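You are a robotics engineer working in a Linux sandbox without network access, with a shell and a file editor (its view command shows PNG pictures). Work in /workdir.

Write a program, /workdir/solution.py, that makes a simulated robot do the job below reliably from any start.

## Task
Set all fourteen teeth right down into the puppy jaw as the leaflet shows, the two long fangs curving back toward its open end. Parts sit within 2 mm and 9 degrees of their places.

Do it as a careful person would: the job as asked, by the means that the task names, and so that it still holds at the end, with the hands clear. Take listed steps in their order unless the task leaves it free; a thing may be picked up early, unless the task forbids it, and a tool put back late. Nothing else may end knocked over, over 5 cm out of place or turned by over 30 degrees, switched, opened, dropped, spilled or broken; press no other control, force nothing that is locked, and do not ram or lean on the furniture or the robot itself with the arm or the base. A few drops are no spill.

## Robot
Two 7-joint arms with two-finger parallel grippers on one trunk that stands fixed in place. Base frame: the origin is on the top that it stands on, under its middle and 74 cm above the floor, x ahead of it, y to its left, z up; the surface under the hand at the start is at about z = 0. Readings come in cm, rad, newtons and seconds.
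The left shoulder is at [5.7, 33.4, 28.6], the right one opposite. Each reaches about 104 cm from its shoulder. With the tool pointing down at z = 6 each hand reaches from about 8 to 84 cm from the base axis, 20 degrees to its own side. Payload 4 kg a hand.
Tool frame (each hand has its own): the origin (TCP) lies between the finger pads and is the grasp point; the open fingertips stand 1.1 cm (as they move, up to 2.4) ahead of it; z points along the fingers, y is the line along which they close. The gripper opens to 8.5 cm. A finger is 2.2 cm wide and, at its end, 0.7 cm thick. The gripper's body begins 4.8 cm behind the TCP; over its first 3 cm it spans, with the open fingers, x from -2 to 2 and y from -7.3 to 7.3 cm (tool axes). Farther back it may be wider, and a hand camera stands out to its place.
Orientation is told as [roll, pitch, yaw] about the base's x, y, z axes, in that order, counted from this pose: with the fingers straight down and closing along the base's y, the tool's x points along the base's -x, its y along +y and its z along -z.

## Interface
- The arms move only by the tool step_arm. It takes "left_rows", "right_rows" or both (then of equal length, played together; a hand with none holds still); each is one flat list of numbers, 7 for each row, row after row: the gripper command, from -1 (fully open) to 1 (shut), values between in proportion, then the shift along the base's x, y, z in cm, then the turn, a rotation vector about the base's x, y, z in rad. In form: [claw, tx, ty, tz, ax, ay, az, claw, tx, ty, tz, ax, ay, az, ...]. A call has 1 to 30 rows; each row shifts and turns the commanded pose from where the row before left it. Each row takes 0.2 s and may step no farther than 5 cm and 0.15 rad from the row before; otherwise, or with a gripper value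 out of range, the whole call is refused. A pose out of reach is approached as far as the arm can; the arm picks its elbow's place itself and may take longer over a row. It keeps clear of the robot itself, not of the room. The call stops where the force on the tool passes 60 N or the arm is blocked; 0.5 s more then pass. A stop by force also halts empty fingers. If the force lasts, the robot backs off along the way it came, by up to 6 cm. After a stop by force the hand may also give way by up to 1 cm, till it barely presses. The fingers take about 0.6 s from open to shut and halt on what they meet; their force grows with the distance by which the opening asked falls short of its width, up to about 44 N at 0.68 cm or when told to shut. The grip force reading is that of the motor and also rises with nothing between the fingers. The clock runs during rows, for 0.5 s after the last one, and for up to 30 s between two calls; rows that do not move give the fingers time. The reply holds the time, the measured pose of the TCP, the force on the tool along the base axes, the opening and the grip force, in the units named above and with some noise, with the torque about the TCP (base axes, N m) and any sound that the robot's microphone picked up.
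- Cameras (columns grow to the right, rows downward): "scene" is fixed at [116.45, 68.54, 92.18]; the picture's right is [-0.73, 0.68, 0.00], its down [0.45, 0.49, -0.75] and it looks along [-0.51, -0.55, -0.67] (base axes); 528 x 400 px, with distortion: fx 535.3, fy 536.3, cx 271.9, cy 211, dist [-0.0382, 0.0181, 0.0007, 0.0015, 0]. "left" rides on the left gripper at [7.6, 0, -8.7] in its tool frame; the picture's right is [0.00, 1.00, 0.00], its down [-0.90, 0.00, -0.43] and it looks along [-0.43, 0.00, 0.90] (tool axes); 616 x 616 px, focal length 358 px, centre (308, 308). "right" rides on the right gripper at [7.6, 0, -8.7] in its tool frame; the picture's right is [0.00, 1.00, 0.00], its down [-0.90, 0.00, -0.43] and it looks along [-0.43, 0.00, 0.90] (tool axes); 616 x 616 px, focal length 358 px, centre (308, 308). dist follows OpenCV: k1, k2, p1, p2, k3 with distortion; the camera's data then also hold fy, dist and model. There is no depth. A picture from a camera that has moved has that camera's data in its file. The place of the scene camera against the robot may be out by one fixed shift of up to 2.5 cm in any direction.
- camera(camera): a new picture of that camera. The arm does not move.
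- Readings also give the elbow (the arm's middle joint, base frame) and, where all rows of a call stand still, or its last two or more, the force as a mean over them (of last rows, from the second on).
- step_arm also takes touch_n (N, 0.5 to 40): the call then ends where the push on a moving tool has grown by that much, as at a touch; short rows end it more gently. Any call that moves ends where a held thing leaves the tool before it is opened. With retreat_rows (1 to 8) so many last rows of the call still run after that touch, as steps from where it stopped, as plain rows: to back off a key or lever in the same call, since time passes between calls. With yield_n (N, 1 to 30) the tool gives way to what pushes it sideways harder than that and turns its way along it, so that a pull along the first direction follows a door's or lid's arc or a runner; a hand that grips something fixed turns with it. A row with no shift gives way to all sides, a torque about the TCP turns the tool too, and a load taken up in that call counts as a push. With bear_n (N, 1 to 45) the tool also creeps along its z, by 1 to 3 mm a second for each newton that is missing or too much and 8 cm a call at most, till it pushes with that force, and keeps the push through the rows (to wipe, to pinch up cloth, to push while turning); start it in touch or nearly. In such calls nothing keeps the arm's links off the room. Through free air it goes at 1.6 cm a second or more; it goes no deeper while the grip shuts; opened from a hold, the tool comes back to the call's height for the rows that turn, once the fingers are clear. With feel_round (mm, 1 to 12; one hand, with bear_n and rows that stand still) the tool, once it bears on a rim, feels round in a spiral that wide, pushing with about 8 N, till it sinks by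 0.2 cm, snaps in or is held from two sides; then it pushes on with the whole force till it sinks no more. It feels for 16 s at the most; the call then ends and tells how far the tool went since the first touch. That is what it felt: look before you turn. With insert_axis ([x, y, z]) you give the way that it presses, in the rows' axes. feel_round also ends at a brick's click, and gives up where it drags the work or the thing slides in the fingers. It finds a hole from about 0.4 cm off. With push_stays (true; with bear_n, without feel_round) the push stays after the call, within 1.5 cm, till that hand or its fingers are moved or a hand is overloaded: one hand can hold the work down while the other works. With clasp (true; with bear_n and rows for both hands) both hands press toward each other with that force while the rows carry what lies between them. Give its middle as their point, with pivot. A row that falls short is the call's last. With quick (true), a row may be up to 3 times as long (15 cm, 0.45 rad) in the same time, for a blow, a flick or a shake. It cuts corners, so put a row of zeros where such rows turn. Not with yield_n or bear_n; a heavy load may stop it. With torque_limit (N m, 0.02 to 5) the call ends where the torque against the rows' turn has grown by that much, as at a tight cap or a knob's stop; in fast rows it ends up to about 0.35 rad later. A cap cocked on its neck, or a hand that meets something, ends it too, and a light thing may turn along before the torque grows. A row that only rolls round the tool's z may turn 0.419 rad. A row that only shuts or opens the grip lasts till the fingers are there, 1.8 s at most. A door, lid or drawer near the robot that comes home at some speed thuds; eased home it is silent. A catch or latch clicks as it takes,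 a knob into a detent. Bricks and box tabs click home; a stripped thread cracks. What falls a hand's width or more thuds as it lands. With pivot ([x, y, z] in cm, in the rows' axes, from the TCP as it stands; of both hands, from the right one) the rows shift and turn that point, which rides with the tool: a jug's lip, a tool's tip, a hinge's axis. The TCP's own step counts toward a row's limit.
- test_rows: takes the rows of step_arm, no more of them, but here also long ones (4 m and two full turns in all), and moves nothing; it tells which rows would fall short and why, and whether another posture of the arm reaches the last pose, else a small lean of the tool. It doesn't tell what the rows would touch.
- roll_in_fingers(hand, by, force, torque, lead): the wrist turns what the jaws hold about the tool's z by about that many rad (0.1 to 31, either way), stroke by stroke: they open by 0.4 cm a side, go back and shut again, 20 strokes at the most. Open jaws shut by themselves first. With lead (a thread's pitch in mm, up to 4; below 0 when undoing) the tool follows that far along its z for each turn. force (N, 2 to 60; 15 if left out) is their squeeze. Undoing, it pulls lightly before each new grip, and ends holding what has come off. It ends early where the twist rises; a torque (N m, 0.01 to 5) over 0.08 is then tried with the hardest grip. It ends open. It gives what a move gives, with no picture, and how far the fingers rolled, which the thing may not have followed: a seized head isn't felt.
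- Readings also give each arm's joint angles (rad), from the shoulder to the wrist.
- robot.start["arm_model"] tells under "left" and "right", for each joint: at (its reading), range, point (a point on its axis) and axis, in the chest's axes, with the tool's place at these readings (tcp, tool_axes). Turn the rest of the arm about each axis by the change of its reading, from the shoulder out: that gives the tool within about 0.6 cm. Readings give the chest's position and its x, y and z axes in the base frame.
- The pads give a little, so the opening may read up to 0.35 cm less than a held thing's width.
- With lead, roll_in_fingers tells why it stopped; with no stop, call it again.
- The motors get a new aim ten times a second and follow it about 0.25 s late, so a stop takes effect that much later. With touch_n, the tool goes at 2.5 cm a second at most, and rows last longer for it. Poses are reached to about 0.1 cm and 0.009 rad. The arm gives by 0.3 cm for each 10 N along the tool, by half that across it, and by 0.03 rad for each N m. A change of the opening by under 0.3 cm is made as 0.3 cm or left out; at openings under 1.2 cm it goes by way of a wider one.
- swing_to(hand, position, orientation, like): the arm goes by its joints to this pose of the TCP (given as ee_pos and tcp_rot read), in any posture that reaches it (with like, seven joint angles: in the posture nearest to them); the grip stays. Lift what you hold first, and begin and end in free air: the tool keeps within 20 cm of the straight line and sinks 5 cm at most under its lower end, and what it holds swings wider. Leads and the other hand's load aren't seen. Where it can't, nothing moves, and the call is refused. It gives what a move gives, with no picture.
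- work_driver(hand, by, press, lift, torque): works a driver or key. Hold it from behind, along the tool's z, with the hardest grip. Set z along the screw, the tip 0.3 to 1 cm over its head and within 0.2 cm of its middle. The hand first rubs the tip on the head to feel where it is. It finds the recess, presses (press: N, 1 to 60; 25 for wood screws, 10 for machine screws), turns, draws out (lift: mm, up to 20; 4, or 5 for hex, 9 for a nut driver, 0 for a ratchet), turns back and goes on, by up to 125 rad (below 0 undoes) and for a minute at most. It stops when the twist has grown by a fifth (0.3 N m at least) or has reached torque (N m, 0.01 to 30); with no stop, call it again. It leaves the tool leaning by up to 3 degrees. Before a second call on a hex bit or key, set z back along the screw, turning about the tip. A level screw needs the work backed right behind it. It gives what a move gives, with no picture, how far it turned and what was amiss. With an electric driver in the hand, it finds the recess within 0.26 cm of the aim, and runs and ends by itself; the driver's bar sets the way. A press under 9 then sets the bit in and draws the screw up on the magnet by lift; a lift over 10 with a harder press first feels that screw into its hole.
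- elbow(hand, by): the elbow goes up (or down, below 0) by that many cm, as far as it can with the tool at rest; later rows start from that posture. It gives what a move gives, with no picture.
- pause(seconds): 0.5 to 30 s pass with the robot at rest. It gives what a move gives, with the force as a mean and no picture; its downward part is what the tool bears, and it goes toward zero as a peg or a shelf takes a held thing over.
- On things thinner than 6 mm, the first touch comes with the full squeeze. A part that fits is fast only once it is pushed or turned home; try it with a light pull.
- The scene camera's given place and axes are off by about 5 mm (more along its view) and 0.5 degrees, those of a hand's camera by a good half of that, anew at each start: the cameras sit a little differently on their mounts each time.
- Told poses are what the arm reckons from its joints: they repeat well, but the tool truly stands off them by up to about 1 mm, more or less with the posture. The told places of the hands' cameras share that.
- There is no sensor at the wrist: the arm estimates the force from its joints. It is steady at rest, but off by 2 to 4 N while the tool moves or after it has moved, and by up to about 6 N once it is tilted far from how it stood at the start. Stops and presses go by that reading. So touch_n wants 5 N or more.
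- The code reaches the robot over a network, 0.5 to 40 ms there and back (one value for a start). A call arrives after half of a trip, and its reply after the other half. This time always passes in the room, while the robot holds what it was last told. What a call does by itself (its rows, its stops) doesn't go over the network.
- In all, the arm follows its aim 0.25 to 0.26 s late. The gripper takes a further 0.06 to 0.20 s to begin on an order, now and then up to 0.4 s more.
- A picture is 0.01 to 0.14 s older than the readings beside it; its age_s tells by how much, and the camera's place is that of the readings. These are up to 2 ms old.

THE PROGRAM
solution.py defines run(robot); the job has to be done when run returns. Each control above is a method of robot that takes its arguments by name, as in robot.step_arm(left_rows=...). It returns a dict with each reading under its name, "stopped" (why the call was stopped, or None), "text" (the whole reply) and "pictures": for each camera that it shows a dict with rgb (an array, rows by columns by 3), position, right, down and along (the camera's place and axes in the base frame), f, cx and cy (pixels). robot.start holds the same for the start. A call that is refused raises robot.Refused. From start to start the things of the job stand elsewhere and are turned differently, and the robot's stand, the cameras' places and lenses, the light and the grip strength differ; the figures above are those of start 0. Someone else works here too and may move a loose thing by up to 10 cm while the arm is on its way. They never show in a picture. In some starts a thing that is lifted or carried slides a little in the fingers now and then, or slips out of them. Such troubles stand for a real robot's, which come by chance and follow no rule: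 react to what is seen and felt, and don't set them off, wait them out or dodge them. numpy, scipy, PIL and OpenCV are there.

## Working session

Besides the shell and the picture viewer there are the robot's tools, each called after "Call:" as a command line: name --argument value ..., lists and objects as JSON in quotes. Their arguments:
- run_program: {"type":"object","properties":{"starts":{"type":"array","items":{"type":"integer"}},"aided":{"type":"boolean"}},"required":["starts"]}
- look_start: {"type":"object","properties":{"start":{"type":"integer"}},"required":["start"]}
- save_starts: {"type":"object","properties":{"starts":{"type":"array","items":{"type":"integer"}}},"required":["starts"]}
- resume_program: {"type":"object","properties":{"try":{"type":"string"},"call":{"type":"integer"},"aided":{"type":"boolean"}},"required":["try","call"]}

Start 0 reads:
t: 0.0
left_ee_pos: [38.77, 24.77, 32.03]
left_tcp_rot: [-0.001, 0.0, 0.0]
left_wrist_force: [0.0, 0.0, 0.0]
left_wrist_torque: [0.0, 0.0, 0.0]
left_gripper_width: 8.5
left_grip_force: 0.1
left_joint angles: [-0.688, 0.197, -1.1, 1.71, 0.18, 1.342, 2.697]
left_elbow: [11.4, 38.61, 69.99]
right_ee_pos: [43.54, -14.99, 30.7]
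right_tcp_rot: [0.0, -0.003, 0.003]
right_wrist_force: [0.0, 0.0, 0.0]
right_wrist_torque: [0.0, 0.0, 0.0]
right_gripper_width: 8.5
right_grip_force: 0.0
right_joint angles: [-0.045, 0.339, -0.684, 1.531, 0.22, 1.347, 2.485]
right_elbow: [19.5, -34.31, 68.4]
chest position: [-0.01, -0.01, 28.6]
chest axes: [[1.0, 0.0, 0.0], [0.0, 1.0, 0.0], [0.0, 0.0, 1.0]]
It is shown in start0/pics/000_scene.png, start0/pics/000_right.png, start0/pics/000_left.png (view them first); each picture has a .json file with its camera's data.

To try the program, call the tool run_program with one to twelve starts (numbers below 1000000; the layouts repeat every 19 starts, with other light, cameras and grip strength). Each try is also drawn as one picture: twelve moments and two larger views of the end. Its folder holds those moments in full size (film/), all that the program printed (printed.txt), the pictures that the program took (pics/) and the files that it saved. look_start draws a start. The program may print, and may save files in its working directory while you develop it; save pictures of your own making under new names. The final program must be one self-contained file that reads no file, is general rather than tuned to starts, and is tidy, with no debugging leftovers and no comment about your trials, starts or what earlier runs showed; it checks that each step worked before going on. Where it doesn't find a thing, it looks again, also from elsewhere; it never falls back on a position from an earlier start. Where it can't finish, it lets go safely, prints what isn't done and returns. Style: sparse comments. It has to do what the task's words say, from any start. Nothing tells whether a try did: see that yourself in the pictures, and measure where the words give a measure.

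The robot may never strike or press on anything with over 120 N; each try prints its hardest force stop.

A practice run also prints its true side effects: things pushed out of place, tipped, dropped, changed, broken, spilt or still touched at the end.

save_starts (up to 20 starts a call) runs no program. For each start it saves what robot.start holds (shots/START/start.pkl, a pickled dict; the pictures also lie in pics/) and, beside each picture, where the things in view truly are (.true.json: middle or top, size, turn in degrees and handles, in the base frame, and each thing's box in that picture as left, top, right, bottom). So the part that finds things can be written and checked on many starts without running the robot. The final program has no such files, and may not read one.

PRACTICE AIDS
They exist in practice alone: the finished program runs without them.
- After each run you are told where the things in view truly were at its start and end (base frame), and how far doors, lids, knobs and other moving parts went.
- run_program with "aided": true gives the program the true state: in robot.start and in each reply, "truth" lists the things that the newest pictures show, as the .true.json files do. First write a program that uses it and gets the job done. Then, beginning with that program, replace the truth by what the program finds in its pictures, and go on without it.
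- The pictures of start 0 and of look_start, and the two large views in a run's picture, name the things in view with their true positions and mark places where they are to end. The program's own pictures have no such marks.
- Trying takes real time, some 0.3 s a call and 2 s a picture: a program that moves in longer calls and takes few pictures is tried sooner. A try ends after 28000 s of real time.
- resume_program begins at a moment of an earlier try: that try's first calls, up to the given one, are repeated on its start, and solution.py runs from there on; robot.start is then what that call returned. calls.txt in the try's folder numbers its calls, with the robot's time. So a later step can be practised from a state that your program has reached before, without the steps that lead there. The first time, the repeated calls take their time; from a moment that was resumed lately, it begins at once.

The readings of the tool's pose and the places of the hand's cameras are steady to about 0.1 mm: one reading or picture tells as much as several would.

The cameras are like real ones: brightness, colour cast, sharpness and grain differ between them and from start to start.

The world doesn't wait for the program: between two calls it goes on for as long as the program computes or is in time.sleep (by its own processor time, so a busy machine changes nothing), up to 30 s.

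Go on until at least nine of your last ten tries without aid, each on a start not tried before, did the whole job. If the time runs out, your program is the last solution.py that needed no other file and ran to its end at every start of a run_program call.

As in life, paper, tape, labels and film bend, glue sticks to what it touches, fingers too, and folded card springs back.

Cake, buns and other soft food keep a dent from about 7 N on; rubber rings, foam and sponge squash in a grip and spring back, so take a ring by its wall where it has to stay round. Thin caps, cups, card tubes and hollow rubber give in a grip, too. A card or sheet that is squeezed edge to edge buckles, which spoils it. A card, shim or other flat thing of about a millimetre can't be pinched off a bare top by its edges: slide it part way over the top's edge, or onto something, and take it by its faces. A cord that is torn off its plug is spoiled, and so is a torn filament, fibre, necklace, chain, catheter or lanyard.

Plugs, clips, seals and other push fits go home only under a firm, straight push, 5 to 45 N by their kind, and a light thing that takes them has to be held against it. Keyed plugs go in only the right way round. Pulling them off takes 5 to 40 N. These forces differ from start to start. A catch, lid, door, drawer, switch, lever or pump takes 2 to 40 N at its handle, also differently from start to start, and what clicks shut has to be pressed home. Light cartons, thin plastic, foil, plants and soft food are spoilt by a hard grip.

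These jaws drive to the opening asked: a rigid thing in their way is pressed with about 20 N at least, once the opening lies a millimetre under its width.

```bash
cd /workdir; ls -laR . | head -50; cat start0/pics/*.json; nproc; python3 -V; python3 -c "import cv2, scipy, numpy; print(cv2.__version__, scipy.__version__, numpy.__version__)"; pip list 2>/dev/null
```

```text
.:
total 16
drwxr-xr-x  4 agent agent 4096 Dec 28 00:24 .
drwxr-xr-x 22 root  root  4096 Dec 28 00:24 ..
drwxr-xr-x  2 agent agent 4096 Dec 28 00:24 pics
drwxr-xr-x  3 agent agent 4096 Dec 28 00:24 start0

./pics:
total 8
drwxr-xr-x 2 agent agent 4096 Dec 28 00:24 .
drwxr-xr-x 4 agent agent 4096 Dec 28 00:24 ..

./start0:
total 12
drwxr-xr-x 3 agent agent 4096 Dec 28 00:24 .
drwxr-xr-x 4 agent agent 4096 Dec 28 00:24 ..
drwxr-xr-x 2 agent agent 4096 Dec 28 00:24 pics

./start0/pics:
total 1184
drwxr-xr-x 2 agent agent   4096 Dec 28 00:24 .
drwxr-xr-x 3 agent agent   4096 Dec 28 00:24 ..
-rw-r--r-- 1 agent agent    192 Jan  1  1970 000_left.json
-rw-r--r-- 1 agent agent 415722 Jan  1  1970 000_left.png
-rw-r--r-- 1 agent agent    189 Jan  1  1970 000_right.json
-rw-r--r-- 1 agent agent 450471 Jan  1  1970 000_right.png
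-rw-r--r-- 1 agent agent    273 Jan  1  1970 000_scene.json
-rw-r--r-- 1 agent agent 323538 Jan  1  1970 000_scene.png
{"position": [31.17, 24.76, 40.67], "right": [0.0009, 1.0, -0.0004], "down": [0.902, -0.0008, 0.4319], "along": [0.4319, -0.0007, -0.902], "f": 357.8, "cx": 308.0, "cy": 308.0, "age_s": 0.025}{"position": [35.9, -14.93, 39.35], "right": [-0.0022, 1.0, 0.0001], "down": [0.9005, 0.002, 0.4349], "along": [0.4349, 0.001, -0.9005], "f": 357.8, "cx": 308.0, "cy": 308.0, "age_s": 0.03}{"position": [116.45, 68.54, 92.18], "right": [-0.7314, 0.6819, 0.0], "down": [0.4535, 0.4864, -0.7468], "along": [-0.5093, -0.5462, -0.665], "f": 535.3, "cx": 271.9, "cy": 211.0, "fy": 536.3, "dist": [-0.0382, 0.0181, 0.0007, 0.0015, 0], "model": "radial", "age_s": 0.045}2
Python 3.13.15
4.12.0 1.16.1 2.3.5
```

View /workdir/start0/pics/000_scene.png

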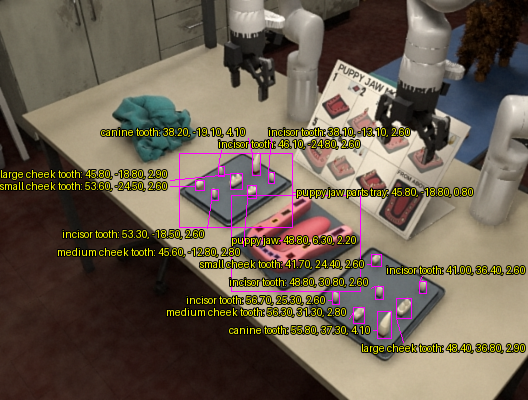

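View /workdir/start0/pics/000_right.png

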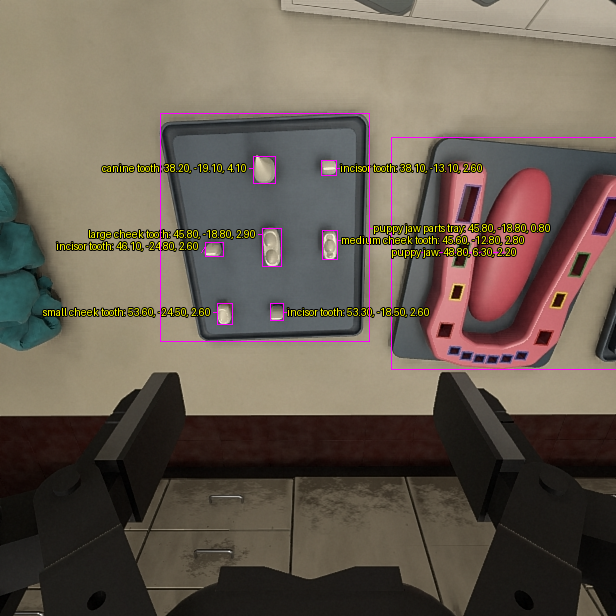

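View /workdir/start0/pics/000_left.png

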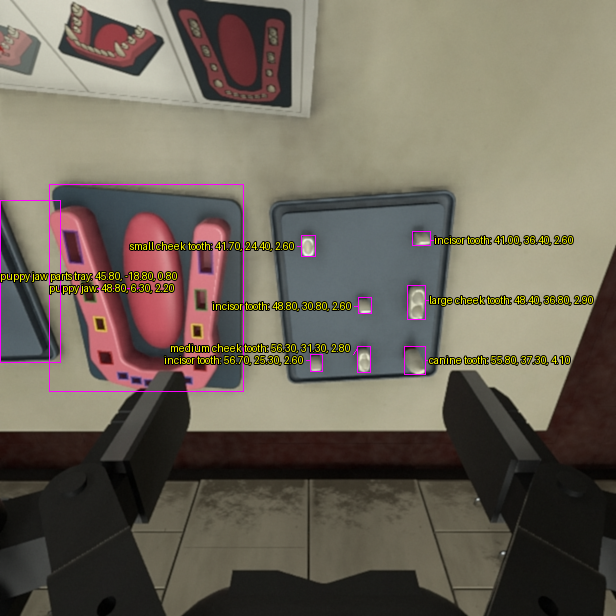

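Call:
save_starts --starts '[0,1,2,3,4,5,6,7,8,9,10,11,12,13,14,15,16,17,18]'

```text
shots/0: start.pkl, pics/000_scene.true.json, pics/000_right.true.json, pics/000_left.true.json
shots/1: start.pkl, pics/000_scene.true.json, pics/000_right.true.json, pics/000_left.true.json
shots/2: start.pkl, pics/000_scene.true.json, pics/000_right.true.json, pics/000_left.true.json
shots/3: start.pkl, pics/000_scene.true.json, pics/000_right.true.json, pics/000_left.true.json
shots/4: start.pkl, pics/000_scene.true.json, pics/000_right.true.json, pics/000_left.true.json
shots/5: start.pkl, pics/000_scene.true.json, pics/000_right.true.json, pics/000_left.true.json
shots/6: start.pkl, pics/000_scene.true.json, pics/000_right.true.json, pics/000_left.true.json
shots/7: start.pkl, pics/000_scene.true.json, pics/000_right.true.json, pics/000_left.true.json
shots/8: start.pkl, pics/000_scene.true.json, pics/000_right.true.json, pics/000_left.true.json
shots/9: start.pkl, pics/000_scene.true.json, pics/000_right.true.json, pics/000_left.true.json
shots/10: start.pkl, pics/000_scene.true.json, pics/000_right.true.json, pics/000_left.true.json
shots/11: start.pkl, pics/000_scene.true.json, pics/000_right.true.json, pics/000_left.true.json
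shots/12: start.pkl, pics/000_scene.true.json, pics/000_right.true.json, pics/000_left.true.json
shots/13: start.pkl, pics/000_scene.true.json, pics/000_right.true.json, pics/000_left.true.json
shots/14: start.pkl, pics/000_scene.true.json, pics/000_right.true.json, pics/000_left.true.json
shots/15: start.pkl, pics/000_scene.true.json, pics/000_right.true.json, pics/000_left.true.json
shots/16: start.pkl, pics/000_scene.true.json, pics/000_right.true.json, pics/000_left.true.json
shots/17: start.pkl, pics/000_scene.true.json, pics/000_right.true.json, pics/000_left.true.json
shots/18: start.pkl, pics/000_scene.true.json, pics/000_right.true.json, pics/000_left.true.json
```

```bash
cd /workdir; ls -R shots/0; cat shots/0/pics/000_scene.true.json; echo; python3 -c "
import pickle
s=pickle.load(open('shots/0/start.pkl','rb'))
for k,v in s.items():
    if k=='pictures':
        for c,p in v.items(): print(c,{a:(b.shape if hasattr(b,'shape') and a=='rgb' else b) for a,b in p.items()})
    else: print(k,repr(v))
"
```

```text
shots/0:
pics
start.pkl

shots/0/pics:
000_left.json
000_left.png
000_left.true.json
000_right.json
000_right.png
000_right.true.json
000_scene.json
000_scene.png
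000_scene.true.json
{"time_s": 0.0, "things": [{"name": "puppy jaw", "centre": [48.8, 6.3, 2.2], "size": [20.0, 25.0, 4.4], "yaw": 85.0, "tilt": 0, "foot_top_z": [0.0, 4.4], "box": [231, 195, 360, 291]}, {"name": "incisor tooth", "centre": [46.1, -24.8, 2.6], "size": [1.4, 1.2, 3.8], "yaw": 92.0, "tilt": 0, "foot_top_z": [0.7, 4.5], "box": [218, 166, 224, 176]}, {"name": "incisor tooth", "centre": [38.1, -13.1, 2.6], "size": [1.4, 1.2, 3.8], "yaw": 92.0, "tilt": 0, "foot_top_z": [0.7, 4.5], "box": [268, 172, 274, 183]}, {"name": "incisor tooth", "centre": [53.3, -18.5, 2.6], "size": [1.4, 1.2, 3.8], "yaw": 92.0, "tilt": 0, "foot_top_z": [0.7, 4.5], "box": [211, 189, 218, 200]}, {"name": "canine tooth", "centre": [38.2, -19.1, 4.1], "size": [1.8, 2.5, 6.8], "yaw": 92.0, "tilt": 0, "foot_top_z": [0.7, 7.5], "box": [252, 153, 260, 175]}, {"name": "small cheek tooth", "centre": [53.6, -24.5, 2.6], "size": [1.4, 2.1, 3.7], "yaw": 92.0, "tilt": 0, "foot_top_z": [0.7, 4.4], "box": [195, 180, 204, 190]}, {"name": "medium cheek tooth", "centre": [45.6, -12.8, 2.8], "size": [1.5, 2.9, 4.1], "yaw": 92.0, "tilt": 0, "foot_top_z": [0.7, 4.8], "box": [247, 185, 256, 198]}, {"name": "large cheek tooth", "centre": [45.8, -18.8, 2.9], "size": [1.7, 3.9, 4.4], "yaw": 92.0, "tilt": 0, "foot_top_z": [0.7, 5.1], "box": [230, 173, 242, 189]}, {"name": "incisor tooth", "centre": [56.7, 25.3, 2.6], "size": [1.4, 1.2, 3.8], "yaw": 93.0, "tilt": 0, "foot_top_z": [0.7, 4.5], "box": [332, 291, 339, 304]}, {"name": "incisor tooth", "centre": [48.8, 30.8, 2.6], "size": [1.4, 1.2, 3.8], "yaw": 93.0, "tilt": 0, "foot_top_z": [0.7, 4.5], "box": [375, 286, 383, 299]}, {"name": "incisor tooth", "centre": [41.0, 36.4, 2.6], "size": [1.4, 1.2, 3.8], "yaw": 93.0, "tilt": 0, "foot_top_z": [0.7, 4.5], "box": [419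, 281, 426, 293]}, {"name": "canine tooth", "centre": [55.8, 37.3, 4.1], "size": [1.8, 2.5, 6.8], "yaw": 93.0, "tilt": 0, "foot_top_z": [0.7, 7.5], "box": [377, 311, 391, 338]}, {"name": "small cheek tooth", "centre": [41.7, 24.4, 2.6], "size": [1.4, 2.1, 3.7], "yaw": 93.0, "tilt": 0, "foot_top_z": [0.7, 4.4], "box": [371, 254, 381, 266]}, {"name": "medium cheek tooth", "centre": [56.3, 31.3, 2.8], "size": [1.5, 2.9, 4.1], "yaw": 93.0, "tilt": 0, "foot_top_z": [0.7, 4.8], "box": [353, 307, 364, 323]}, {"name": "large cheek tooth", "centre": [48.4, 36.8, 2.9], "size": [1.7, 3.9, 4.4], "yaw": 93.0, "tilt": 0, "foot_top_z": [0.7, 5.1], "box": [396, 298, 411, 318]}, {"name": "puppy jaw parts tray", "centre": [45.8, -18.8, 0.8], "size": [20.0, 24.0, 1.6], "yaw": 92.0, "tilt": 0, "foot_top_z": [0.0, 1.6], "box": [179, 153, 292, 227]}]}
stopped None
text 't: 0.0\nleft_ee_pos: [38.77, 24.77, 32.03]\nleft_tcp_rot: [-0.001, 0.0, 0.0]\nleft_wrist_force: [0.0, 0.0, 0.0]\nleft_wrist_torque: [0.0, 0.0, 0.0]\nleft_gripper_width: 8.5\nleft_grip_force: 0.1\nleft_joint angles: [-0.688, 0.197, -1.1, 1.71, 0.18, 1.342, 2.697]\nleft_elbow: [11.4, 38.61, 69.99]\nright_ee_pos: [43.54, -14.99, 30.7]\nright_tcp_rot: [0.0, -0.003, 0.003]\nright_wrist_force: [0.0, 0.0, 0.0]\nright_wrist_torque: [0.0, 0.0, 0.0]\nright_gripper_width: 8.5\nright_grip_force: 0.0\nright_joint angles: [-0.045, 0.339, -0.684, 1.531, 0.22, 1.347, 2.485]\nright_elbow: [19.5, -34.31, 68.4]\nchest position: [-0.01, -0.01, 28.6]\nchest axes: [[1.0, 0.0, 0.0], [0.0, 1.0, 0.0], [0.0, 0.0, 1.0]]'
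t 0.0
left_ee_pos [38.77, 24.77, 32.03]
left_tcp_rot [-0.001, 0.0, 0.0]
left_wrist_force [0.0, 0.0, 0.0]
left_wrist_torque [0.0, 0.0, 0.0]
left_gripper_width 8.5
left_grip_force 0.1
left_joint angles [-0.688, 0.197, -1.1, 1.71, 0.18, 1.342, 2.697]
left_elbow [11.4, 38.61, 69.99]
right_ee_pos [43.54, -14.99, 30.7]
right_tcp_rot [0.0, -0.003, 0.003]
right_wrist_force [0.0, 0.0, 0.0]
right_wrist_torque [0.0, 0.0, 0.0]
right_gripper_width 8.5
right_grip_force 0.0
right_joint angles [-0.045, 0.339, -0.684, 1.531, 0.22, 1.347, 2.485]
right_elbow [19.5, -34.31, 68.4]
chest position [-0.01, -0.01, 28.6]
chest axes [[1.0, 0.0, 0.0], [0.0, 1.0, 0.0], [0.0, 0.0, 1.0]]
scene {'position': array([116.45,  68.54,  92.18]), 'right': array([-0.7314,  0.6819,  0.    ]), 'down': array([ 0.4535,  0.4864, -0.7468]), 'along': array([-0.5093, -0.5462, -0.665 ]), 'f': 535.3, 'cx': 271.9, 'cy': 211.0, 'fy': 536.3, 'dist': array([-0.0382,  0.0181,  0.0007,  0.0015,  0.    ]), 'model': 'radial', 'age_s': 0.045, 'rgb': (400, 528, 3)}
right {'position': array([ 35.9 , -14.93,  39.35]), 'right': array([-2.2e-03,  1.0e+00,  1.0e-04]), 'down': array([0.9005, 0.002 , 0.4349]), 'along': array([ 0.4349,  0.001 , -0.9005]), 'f': 357.8, 'cx': 308.0, 'cy': 308.0, 'age_s': 0.03, 'rgb': (616, 616, 3)}
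left {'position': array([31.17, 24.76, 40.67]), 'right': array([ 9.e-04,  1.e+00, -4.e-04]), 'down': array([ 9.020e-01, -8.000e-04,  4.319e-01]), 'along': array([ 4.319e-01, -7.000e-04, -9.020e-01]), 'f': 357.8, 'cx': 308.0, 'cy': 308.0, 'age_s': 0.025, 'rgb': (616, 616, 3)}
arm_model {'left': {'at': [-0.68853, 0.19757, -1.10008, 1.71112, 0.18012, 1.34286, 2.69671], 'range': [[-3.05433, 3.05433], [-2.19911, 2.19911], [-3.05433, 3.05433], [0.03491, 2.53073], [-3.05433, 3.05433], [-2.04204, 2.04204], [-3.05433, 3.05433]], 'point': [[6.0, 33.0, -12.83], [5.66, 33.42, 0.0], [8.44, 36.53, 20.63], [11.38, 38.58, 41.37], [29.47, 29.26, 36.79], [38.78, 24.81, 34.4], [38.78, 24.78, 17.66]], 'axis': [[0.0, 0.0, -1.0], [-0.6354, 0.7722, 0.0], [0.1515, 0.1247, 0.9806], [0.3867, 0.9055, -0.1749], [0.8795, -0.4191, -0.2252], [0.4301, 0.9028, -0.0004], [0.0005, -0.0007, -1.0]], 'slides': [False, False, False, False, False, False, False], 'tcp': [38.79, 24.77, 3.45], 'tool_axes': [[-1.0, -0.0003, -0.0005], [-0.0003, 1.0, -0.0007], [0.0005, -0.0007, -1.0]]}, 'right': {'at': [-0.04468, 0.33824, -0.68382, 1.53065, 0.21904, 1.34687, 2.48552], 'range': [[-3.05433, 3.05433], [-2.19911, 2.19911], [-3.05433, 3.05433], [0.03491, 2.53073], [-3.05433, 3.05433], [-2.04204, 2.04204], [-3.05433, 3.05433]], 'point': [[6.0, -33.0, -12.83], [5.98, -33.54, 0.0], [12.92, -34.49, 19.85], [19.54, -34.29, 39.83], [35.26, -21.33, 35.4], [43.42, -14.99, 33.08], [43.48, -14.98, 16.33]], 'axis': [[0.0, 0.0, 1.0], [0.0447, 0.999, 0.0], [-0.3315, 0.0148, -0.9434], [-0.5606, 0.8011, 0.2096], [-0.7715, -0.5973, 0.2191], [-0.6126, 0.7904, -0.0025], [-0.0039, 0.0001, 1.0]], 'slides': [False, False, False, False, False, False, False], 'tcp': [43.53, -14.98, 2.13], 'tool_axes': [[-1.0, -0.0033, -0.0039], [-0.0033, 1.0,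 -0.0001], [0.0039, -0.0001, -1.0]]}}
```

```bash
cd /workdir; python3 -c "
import json,glob,pickle
for s in range(19):
    T={}
    for c in ['scene','left','right']:
        for t in json.load(open(f'shots/{s}/pics/000_{c}.true.json'))['things']:
            T[(t['name'],tuple(t['centre']))]=t
    st=pickle.load(open(f'shots/{s}/start.pkl','rb'))
    print('---',s,st['left_ee_pos'],st['right_ee_pos'],st['chest position'], st['pictures']['left']['f'], st['pictures']['right']['f'], st['pictures']['scene']['position'])
    for t in T.values():
        if s<3 or 'tooth' not in t['name']: print('  ',t['name'],t['centre'],t['size'],t['yaw'],t['tilt'],t['foot_top_z'])
    print('   teeth:',len([t for t in T.values() if 'tooth' in t['name']]), sorted(set(t['yaw'] for t in T.values() if 'tooth' in t['name'])), sorted(set((t['name'][:3],tuple(t['size'])) for t in T.values() if 'tooth' in t['name'])))
"
python3 -c "
from PIL import Image
W=Image.new('RGB',(528*4,400*5))
for s in range(19):
    W.paste(Image.open(f'/workdir/shots/{s}/pics/000_scene.png'),(528*(s%4),400*(s//4)))
W.save('/workdir/pics/scenes.png')
"
```

```text
--- 0 [38.77, 24.77, 32.03] [43.54, -14.99, 30.7] [-0.01, -0.01, 28.6] 357.8 357.8 [116.45  68.54  92.18]
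   puppy jaw [48.8, 6.3, 2.2] [20.0, 25.0, 4.4] 85.0 0 [0.0, 4.4]
   incisor tooth [46.1, -24.8, 2.6] [1.4, 1.2, 3.8] 92.0 0 [0.7, 4.5]
   incisor tooth [38.1, -13.1, 2.6] [1.4, 1.2, 3.8] 92.0 0 [0.7, 4.5]
   incisor tooth [53.3, -18.5, 2.6] [1.4, 1.2, 3.8] 92.0 0 [0.7, 4.5]
   canine tooth [38.2, -19.1, 4.1] [1.8, 2.5, 6.8] 92.0 0 [0.7, 7.5]
   small cheek tooth [53.6, -24.5, 2.6] [1.4, 2.1, 3.7] 92.0 0 [0.7, 4.4]
   medium cheek tooth [45.6, -12.8, 2.8] [1.5, 2.9, 4.1] 92.0 0 [0.7, 4.8]
   large cheek tooth [45.8, -18.8, 2.9] [1.7, 3.9, 4.4] 92.0 0 [0.7, 5.1]
   incisor tooth [56.7, 25.3, 2.6] [1.4, 1.2, 3.8] 93.0 0 [0.7, 4.5]
   incisor tooth [48.8, 30.8, 2.6] [1.4, 1.2, 3.8] 93.0 0 [0.7, 4.5]
   incisor tooth [41.0, 36.4, 2.6] [1.4, 1.2, 3.8] 93.0 0 [0.7, 4.5]
   canine tooth [55.8, 37.3, 4.1] [1.8, 2.5, 6.8] 93.0 0 [0.7, 7.5]
   small cheek tooth [41.7, 24.4, 2.6] [1.4, 2.1, 3.7] 93.0 0 [0.7, 4.4]
   medium cheek tooth [56.3, 31.3, 2.8] [1.5, 2.9, 4.1] 93.0 0 [0.7, 4.8]
   large cheek tooth [48.4, 36.8, 2.9] [1.7, 3.9, 4.4] 93.0 0 [0.7, 5.1]
   puppy jaw parts tray [45.8, -18.8, 0.8] [20.0, 24.0, 1.6] 92.0 0 [0.0, 1.6]
   teeth: 14 [92.0, 93.0] [('can', (1.8, 2.5, 6.8)), ('inc', (1.4, 1.2, 3.8)), ('lar', (1.7, 3.9, 4.4)), ('med', (1.5, 2.9, 4.1)), ('sma', (1.4, 2.1, 3.7))]
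--- 1 [43.58, 14.93, 34.83] [49.85, -21.71, 26.59] [0.01, 0.0, 28.56] 357.8 357.8 [97.   50.68 64.98]
   puppy jaw [52.1, -5.4, 2.2] [20.0, 25.0, 4.4] 91.0 0 [0.0, 4.4]
   incisor tooth [49.7, -36.9, 2.6] [1.4, 1.2, 3.8] 91.0 0 [0.7, 4.5]
   incisor tooth [41.9, -25.1, 2.6] [1.4, 1.2, 3.8] 91.0 0 [0.7, 4.5]
   incisor tooth [57.0, -30.7, 2.6] [1.4, 1.2, 3.8] 91.0 0 [0.7, 4.5]
   canine tooth [41.9, -31.1, 4.1] [1.8, 2.5, 6.8] 91.0 0 [0.7, 7.5]
   small cheek tooth [57.2, -36.7, 2.6] [1.4, 2.1, 3.7] 91.0 0 [0.7, 4.4]
   medium cheek tooth [49.4, -24.9, 2.8] [1.5, 2.9, 4.1] 91.0 0 [0.7, 4.8]
   large cheek tooth [49.5, -30.9, 2.9] [1.7, 3.9, 4.4] 91.0 0 [0.7, 5.1]
   incisor tooth [50.2, 12.6, 2.6] [1.4, 1.2, 3.8] 66.0 0 [0.7, 4.5]
   incisor tooth [45.8, 21.1, 2.6] [1.4, 1.2, 3.8] 66.0 0 [0.7, 4.5]
   incisor tooth [41.3, 29.6, 2.6] [1.4, 1.2, 3.8] 66.0 0 [0.7, 4.5]
   canine tooth [54.9, 23.6, 4.1] [1.8, 2.5, 6.8] 66.0 0 [0.7, 7.5]
   small cheek tooth [36.5, 18.6, 2.6] [1.4, 2.1, 3.7] 66.0 0 [0.7, 4.4]
   medium cheek tooth [52.7, 18.0, 2.8] [1.5, 2.9, 4.1] 66.0 0 [0.7, 4.8]
   large cheek tooth [48.2, 26.6, 2.9] [1.7, 3.9, 4.4] 66.0 0 [0.7, 5.1]
   puppy jaw parts tray [49.5, -30.9, 0.8] [20.0, 24.0, 1.6] 91.0 0 [0.0, 1.6]
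   teeth: 14 [66.0, 91.0] [('can', (1.8, 2.5, 6.8)), ('inc', (1.4, 1.2, 3.8)), ('lar', (1.7, 3.9, 4.4)), ('med', (1.5, 2.9, 4.1)), ('sma', (1.4, 2.1, 3.7))]
--- 2 [41.15, 20.5, 33.23] [43.49, -14.95, 31.88] [0.01, 0.0, 28.59] 357.8 357.8 [83.8  73.46 58.54]
   puppy jaw [43.2, 3.3, 2.2] [20.0, 25.0, 4.4] 90.0 0 [0.0, 4.4]
   incisor tooth [46.4, -25.6, 2.6] [1.4, 1.2, 3.8] 85.0 0 [0.7, 4.5]
   incisor tooth [39.9, -13.1, 2.6] [1.4, 1.2, 3.8] 85.0 0 [0.7, 4.5]
   incisor tooth [54.3, -20.3, 2.6] [1.4, 1.2, 3.8] 85.0 0 [0.7, 4.5]
   canine tooth [39.2, -19.0, 4.1] [1.8, 2.5, 6.8] 85.0 0 [0.7, 7.5]
   small cheek tooth [53.8, -26.3, 2.6] [1.4, 2.1, 3.7] 85.0 0 [0.7, 4.4]
   medium cheek tooth [47.4, -13.7, 2.8] [1.5, 2.9, 4.1] 85.0 0 [0.7, 4.8]
   large cheek tooth [46.9, -19.7, 2.9] [1.7, 3.9, 4.4] 85.0 0 [0.7, 5.1]
   incisor tooth [53.8, 29.7, 2.6] [1.4, 1.2, 3.8] 93.0 0 [0.7, 4.5]
   incisor tooth [46.0, 35.3, 2.6] [1.4, 1.2, 3.8] 93.0 0 [0.7, 4.5]
   incisor tooth [38.2, 40.9, 2.6] [1.4, 1.2, 3.8] 93.0 0 [0.7, 4.5]
   canine tooth [53.0, 41.6, 4.1] [1.8, 2.5, 6.8] 93.0 0 [0.7, 7.5]
   small cheek tooth [38.8, 28.9, 2.6] [1.4, 2.1, 3.7] 93.0 0 [0.7, 4.4]
   medium cheek tooth [53.5, 35.6, 2.8] [1.5, 2.9, 4.1] 93.0 0 [0.7, 4.8]
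   large cheek tooth [45.7, 41.2, 2.9] [1.7, 3.9, 4.4] 93.0 0 [0.7, 5.1]
   puppy jaw parts tray [46.9, -19.7, 0.8] [20.0, 24.0, 1.6] 85.0 0 [0.0, 1.6]
   teeth: 14 [85.0, 93.0] [('can', (1.8, 2.5, 6.8)), ('inc', (1.4, 1.2, 3.8)), ('lar', (1.7, 3.9, 4.4)), ('med', (1.5, 2.9, 4.1)), ('sma', (1.4, 2.1, 3.7))]
--- 3 [44.95, 9.42, 30.08] [45.88, -29.23, 27.13] [-0.01, -0.02, 28.58] 357.8 357.8 [82.25 44.97 74.74]
   puppy jaw [51.5, -5.1, 2.2] [20.0, 25.0, 4.4] 77.0 0 [0.0, 4.4]
   puppy jaw parts tray [44.9, -30.5, 0.8] [20.0, 24.0, 1.6] 84.0 0 [0.0, 1.6]
   teeth: 14 [84.0, 86.0] [('can', (1.8, 2.5, 6.8)), ('inc', (1.4, 1.2, 3.8)), ('lar', (1.7, 3.9, 4.4)), ('med', (1.5, 2.9, 4.1)), ('sma', (1.4, 2.1, 3.7))]
--- 4 [54.08, 34.09, 26.27] [44.83, -10.26, 30.83] [0.01, -0.01, 28.6] 357.8 357.8 [ 90.17 -80.87  85.56]
   puppy jaw [47.2, 5.7, 2.2] [20.0, 25.0, 4.4] 94.0 0 [0.0, 4.4]
   puppy jaw parts tray [48.6, 33.0, 0.8] [20.0, 24.0, 1.6] 94.0 0 [0.0, 1.6]
   teeth: 14 [87.0, 94.0] [('can', (1.8, 2.5, 6.8)), ('inc', (1.4, 1.2, 3.8)), ('lar', (1.7, 3.9, 4.4)), ('med', (1.5, 2.9, 4.1)), ('sma', (1.4, 2.1, 3.7))]
--- 5 [43.06, 45.61, 25.14] [37.61, -0.82, 30.36] [0.01, 0.01, 28.58] 357.8 357.8 [127.93  38.09  63.73]
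   puppy jaw [60.7, 27.1, 2.2] [20.0, 25.0, 4.4] 46.0 0 [0.0, 4.4]
   puppy jaw leaflet [38.6, 49.5, 13.3] [42.0, 19.3, 26.5] 40.0 0 [0.0, 26.5]
   teeth: 14 [35.0, 42.0] [('can', (1.8, 2.5, 6.8)), ('inc', (1.4, 1.2, 3.8)), ('lar', (1.7, 3.9, 4.4)), ('med', (1.5, 2.9, 4.1)), ('sma', (1.4, 2.1, 3.7))]
--- 6 [46.19, 28.75, 34.66] [43.09, -15.94, 33.08] [-0.02, 0.01, 28.59] 357.8 357.8 [107.84   4.25  67.7 ]
   puppy jaw [38.7, 4.2, 2.2] [20.0, 25.0, 4.4] -24.0 0 [0.0, 4.4]
   puppy jaw leaflet [25.6, -23.8, 13.3] [42.0, 19.3, 26.5] 138.0 0 [0.0, 26.5]
   teeth: 14 [135.0, 140.0] [('can', (1.8, 2.5, 6.8)), ('inc', (1.4, 1.2, 3.8)), ('lar', (1.7, 3.9, 4.4)), ('med', (1.5, 2.9, 4.1)), ('sma', (1.4, 2.1, 3.7))]
--- 7 [41.25, 20.18, 34.37] [44.28, -12.38, 26.89] [0.0, 0.02, 28.58] 357.8 357.8 [72.15 63.87 77.71]
   puppy jaw [50.9, 7.5, 2.2] [20.0, 25.0, 4.4] 99.0 0 [0.0, 4.4]
   puppy jaw parts tray [50.1, -19.7, 0.8] [20.0, 24.0, 1.6] 92.0 0 [0.0, 1.6]
   teeth: 14 [92.0, 95.0] [('can', (1.8, 2.5, 6.8)), ('inc', (1.4, 1.2, 3.8)), ('lar', (1.7, 3.9, 4.4)), ('med', (1.5, 2.9, 4.1)), ('sma', (1.4, 2.1, 3.7))]
--- 8 [46.32, 28.48, 27.12] [42.52, -17.62, 35.35] [0.02, -0.02, 28.58] 357.8 357.8 [88.48 48.71 76.17]
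   puppy jaw [48.0, 3.9, 2.2] [20.0, 25.0, 4.4] 93.0 0 [0.0, 4.4]
   puppy jaw parts tray [50.0, 31.4, 0.8] [20.0, 24.0, 1.6] 94.0 0 [0.0, 1.6]
   teeth: 14 [94.0, 95.0] [('can', (1.8, 2.5, 6.8)), ('inc', (1.4, 1.2, 3.8)), ('lar', (1.7, 3.9, 4.4)), ('med', (1.5, 2.9, 4.1)), ('sma', (1.4, 2.1, 3.7))]
--- 9 [48.92, 23.75, 27.38] [43.17, -15.85, 32.49] [0.0, 0.02, 28.59] 357.8 357.8 [ 70.57 -60.87  73.09]
   puppy jaw [50.5, -2.9, 2.2] [20.0, 25.0, 4.4] 89.0 0 [0.0, 4.4]
   puppy jaw parts tray [48.3, 26.0, 0.8] [20.0, 24.0, 1.6] 84.0 0 [0.0, 1.6]
   teeth: 14 [84.0, 101.0] [('can', (1.8, 2.5, 6.8)), ('inc', (1.4, 1.2, 3.8)), ('lar', (1.7, 3.9, 4.4)), ('med', (1.5, 2.9, 4.1)), ('sma', (1.4, 2.1, 3.7))]
--- 10 [36.5, 9.27, 33.52] [41.18, -20.48, 35.64] [0.01, 0.02, 28.58] 357.8 357.8 [ 91.45 -51.28  75.67]
   puppy jaw [53.4, -5.7, 2.2] [20.0, 25.0, 4.4] 99.0 0 [0.0, 4.4]
   puppy jaw leaflet [19.7, -3.0, 13.3] [42.0, 19.3, 26.5] 90.0 0 [0.0, 26.5]
   teeth: 14 [91.0, 93.0] [('can', (1.8, 2.5, 6.8)), ('inc', (1.4, 1.2, 3.8)), ('lar', (1.7, 3.9, 4.4)), ('med', (1.5, 2.9, 4.1)), ('sma', (1.4, 2.1, 3.7))]
--- 11 [44.95, 30.54, 26.99] [44.79, -10.43, 31.83] [0.01, -0.02, 28.57] 357.8 357.8 [ 61.1  -56.93  65.34]
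   puppy jaw [53.9, 6.2, 2.2] [20.0, 25.0, 4.4] -84.0 0 [0.0, 4.4]
   puppy jaw parts tray [48.4, 33.7, 0.8] [20.0, 24.0, 1.6] 109.0 0 [0.0, 1.6]
   teeth: 14 [95.0, 109.0] [('can', (1.8, 2.5, 6.8)), ('inc', (1.4, 1.2, 3.8)), ('lar', (1.7, 3.9, 4.4)), ('med', (1.5, 2.9, 4.1)), ('sma', (1.4, 2.1, 3.7))]
--- 12 [41.09, 20.56, 31.75] [43.62, -14.47, 33.09] [0.01, 0.02, 28.58] 357.8 357.8 [ 83.82 -59.41 110.78]
   puppy jaw [50.6, 7.6, 2.2] [20.0, 25.0, 4.4] 90.0 0 [0.0, 4.4]
   puppy jaw parts tray [45.8, -17.8, 0.8] [20.0, 24.0, 1.6] 91.0 0 [0.0, 1.6]
   teeth: 14 [86.0, 91.0] [('can', (1.8, 2.5, 6.8)), ('inc', (1.4, 1.2, 3.8)), ('lar', (1.7, 3.9, 4.4)), ('med', (1.5, 2.9, 4.1)), ('sma', (1.4, 2.1, 3.7))]
--- 13 [45.82, 29.23, 29.08] [44.33, -12.25, 31.83] [-0.01, 0.0, 28.6] 357.8 357.8 [ 94.17 -43.9   68.4 ]
   puppy jaw [50.7, 5.2, 2.2] [20.0, 25.0, 4.4] 104.0 0 [0.0, 4.4]
   puppy jaw parts tray [48.2, 32.9, 0.8] [20.0, 24.0, 1.6] 98.0 0 [0.0, 1.6]
   teeth: 14 [95.0, 98.0] [('can', (1.8, 2.5, 6.8)), ('inc', (1.4, 1.2, 3.8)), ('lar', (1.7, 3.9, 4.4)), ('med', (1.5, 2.9, 4.1)), ('sma', (1.4, 2.1, 3.7))]
--- 14 [46.2, 28.56, 32.94] [45.12, -8.59, 30.34] [0.02, 0.01, 28.59] 357.8 357.8 [116.24 -60.04  95.02]
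   puppy jaw [46.9, 6.5, 2.2] [20.0, 25.0, 4.4] 100.0 0 [0.0, 4.4]
   puppy jaw parts tray [48.9, -19.7, 0.8] [20.0, 24.0, 1.6] 97.0 0 [0.0, 1.6]
   teeth: 14 [81.0, 97.0] [('can', (1.8, 2.5, 6.8)), ('inc', (1.4, 1.2, 3.8)), ('lar', (1.7, 3.9, 4.4)), ('med', (1.5, 2.9, 4.1)), ('sma', (1.4, 2.1, 3.7))]
--- 15 [43.2, 15.65, 29.91] [49.94, -21.44, 30.39] [0.01, -0.0, 28.59] 357.8 357.8 [84.24 36.79 82.28]
   puppy jaw [47.9, -4.3, 2.2] [20.0, 25.0, 4.4] 92.0 0 [0.0, 4.4]
   puppy jaw parts tray [48.9, 21.6, 0.8] [20.0, 24.0, 1.6] 77.0 0 [0.0, 1.6]
   teeth: 14 [77.0, 84.0] [('can', (1.8, 2.5, 6.8)), ('inc', (1.4, 1.2, 3.8)), ('lar', (1.7, 3.9, 4.4)), ('med', (1.5, 2.9, 4.1)), ('sma', (1.4, 2.1, 3.7))]
--- 16 [44.41, 11.9, 28.82] [47.11, -27.11, 33.73] [0.01, -0.01, 28.59] 357.8 357.8 [ 94.77 -72.52 101.47]
   puppy jaw [46.0, -3.7, 2.2] [20.0, 25.0, 4.4] 100.0 0 [0.0, 4.4]
   puppy jaw parts tray [48.3, 20.1, 0.8] [20.0, 24.0, 1.6] 89.0 0 [0.0, 1.6]
   teeth: 14 [89.0] [('can', (1.8, 2.5, 6.8)), ('inc', (1.4, 1.2, 3.8)), ('lar', (1.7, 3.9, 4.4)), ('med', (1.5, 2.9, 4.1)), ('sma', (1.4, 2.1, 3.7))]
--- 17 [44.14, 12.98, 32.0] [46.83, -27.51, 33.16] [-0.0, -0.0, 28.58] 357.8 357.8 [ 84.54 -44.81  83.77]
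   puppy jaw [45.3, -3.9, 2.2] [20.0, 25.0, 4.4] 73.0 0 [0.0, 4.4]
   puppy jaw parts tray [48.9, -31.1, 0.8] [20.0, 24.0, 1.6] 85.0 0 [0.0, 1.6]
   teeth: 14 [85.0, 95.0] [('can', (1.8, 2.5, 6.8)), ('inc', (1.4, 1.2, 3.8)), ('lar', (1.7, 3.9, 4.4)), ('med', (1.5, 2.9, 4.1)), ('sma', (1.4, 2.1, 3.7))]
--- 18 [41.0, 20.83, 34.23] [37.25, -5.15, 30.78] [-0.0, -0.02, 28.59] 357.8 357.8 [84.57 48.73 82.79]
   puppy jaw [45.3, 6.7, 2.2] [20.0, 25.0, 4.4] 81.0 0 [0.0, 4.4]
   puppy jaw leaflet [18.0, -0.3, 13.3] [42.0, 19.3, 26.5] 90.0 0 [0.0, 26.5]
   teeth: 14 [89.0, 93.0] [('can', (1.8, 2.5, 6.8)), ('inc', (1.4, 1.2, 3.8)), ('lar', (1.7, 3.9, 4.4)), ('med', (1.5, 2.9, 4.1)), ('sma', (1.4, 2.1, 3.7))]
```

View /workdir/pics/scenes.png

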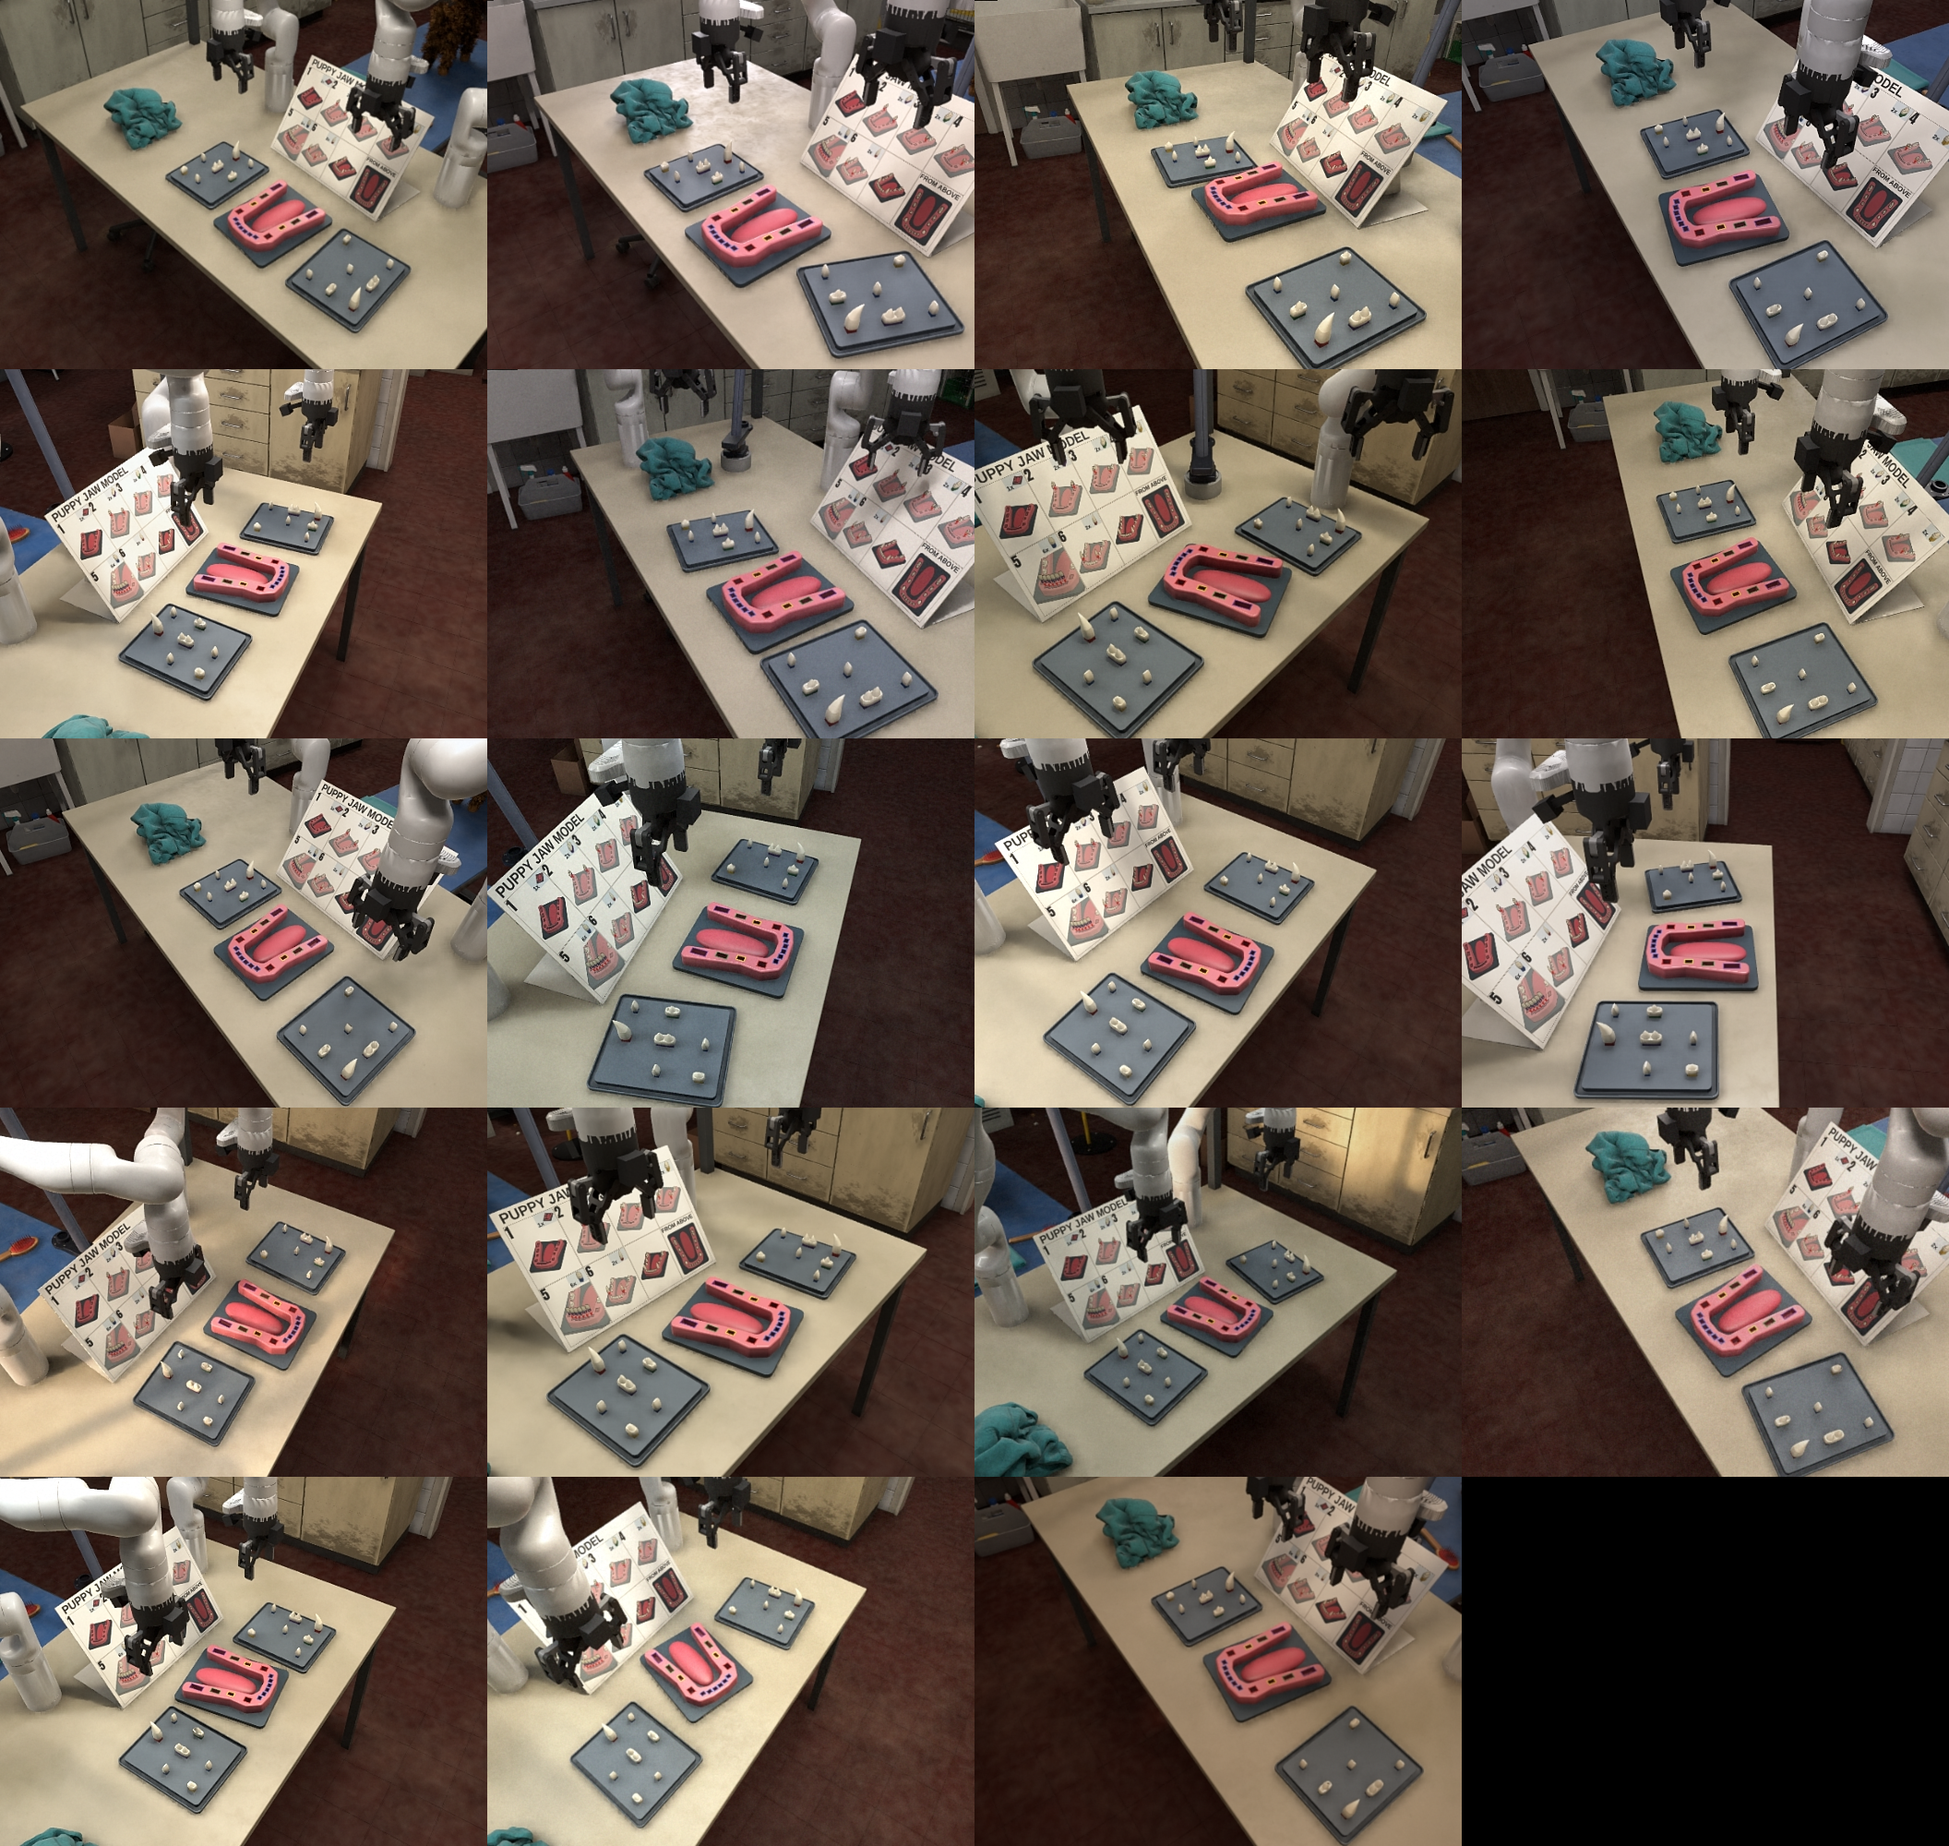

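```bash
cd /workdir; python3 -c "
from PIL import Image
for nm,rng in (('a',range(0,10)),('b',range(10,19))):
    W=Image.new('RGB',(500*4,400*5))
    for i,s in enumerate(rng):
        for j,c in enumerate(['right','left']):
            W.paste(Image.open(f'/workdir/shots/{s}/pics/000_{c}.png').crop((0,0,616,493)).resize((500,400)),(500*(2*(i%2)+j),400*(i//2)))
    W.save(f'/workdir/pics/hands_{nm}.png')
im=Image.open('shots/6/pics/000_scene.png').crop((0,30,250,290)).resize((1250,1300),Image.LANCZOS).save('pics/leaf.png')
"
```

```text
(no output)
```

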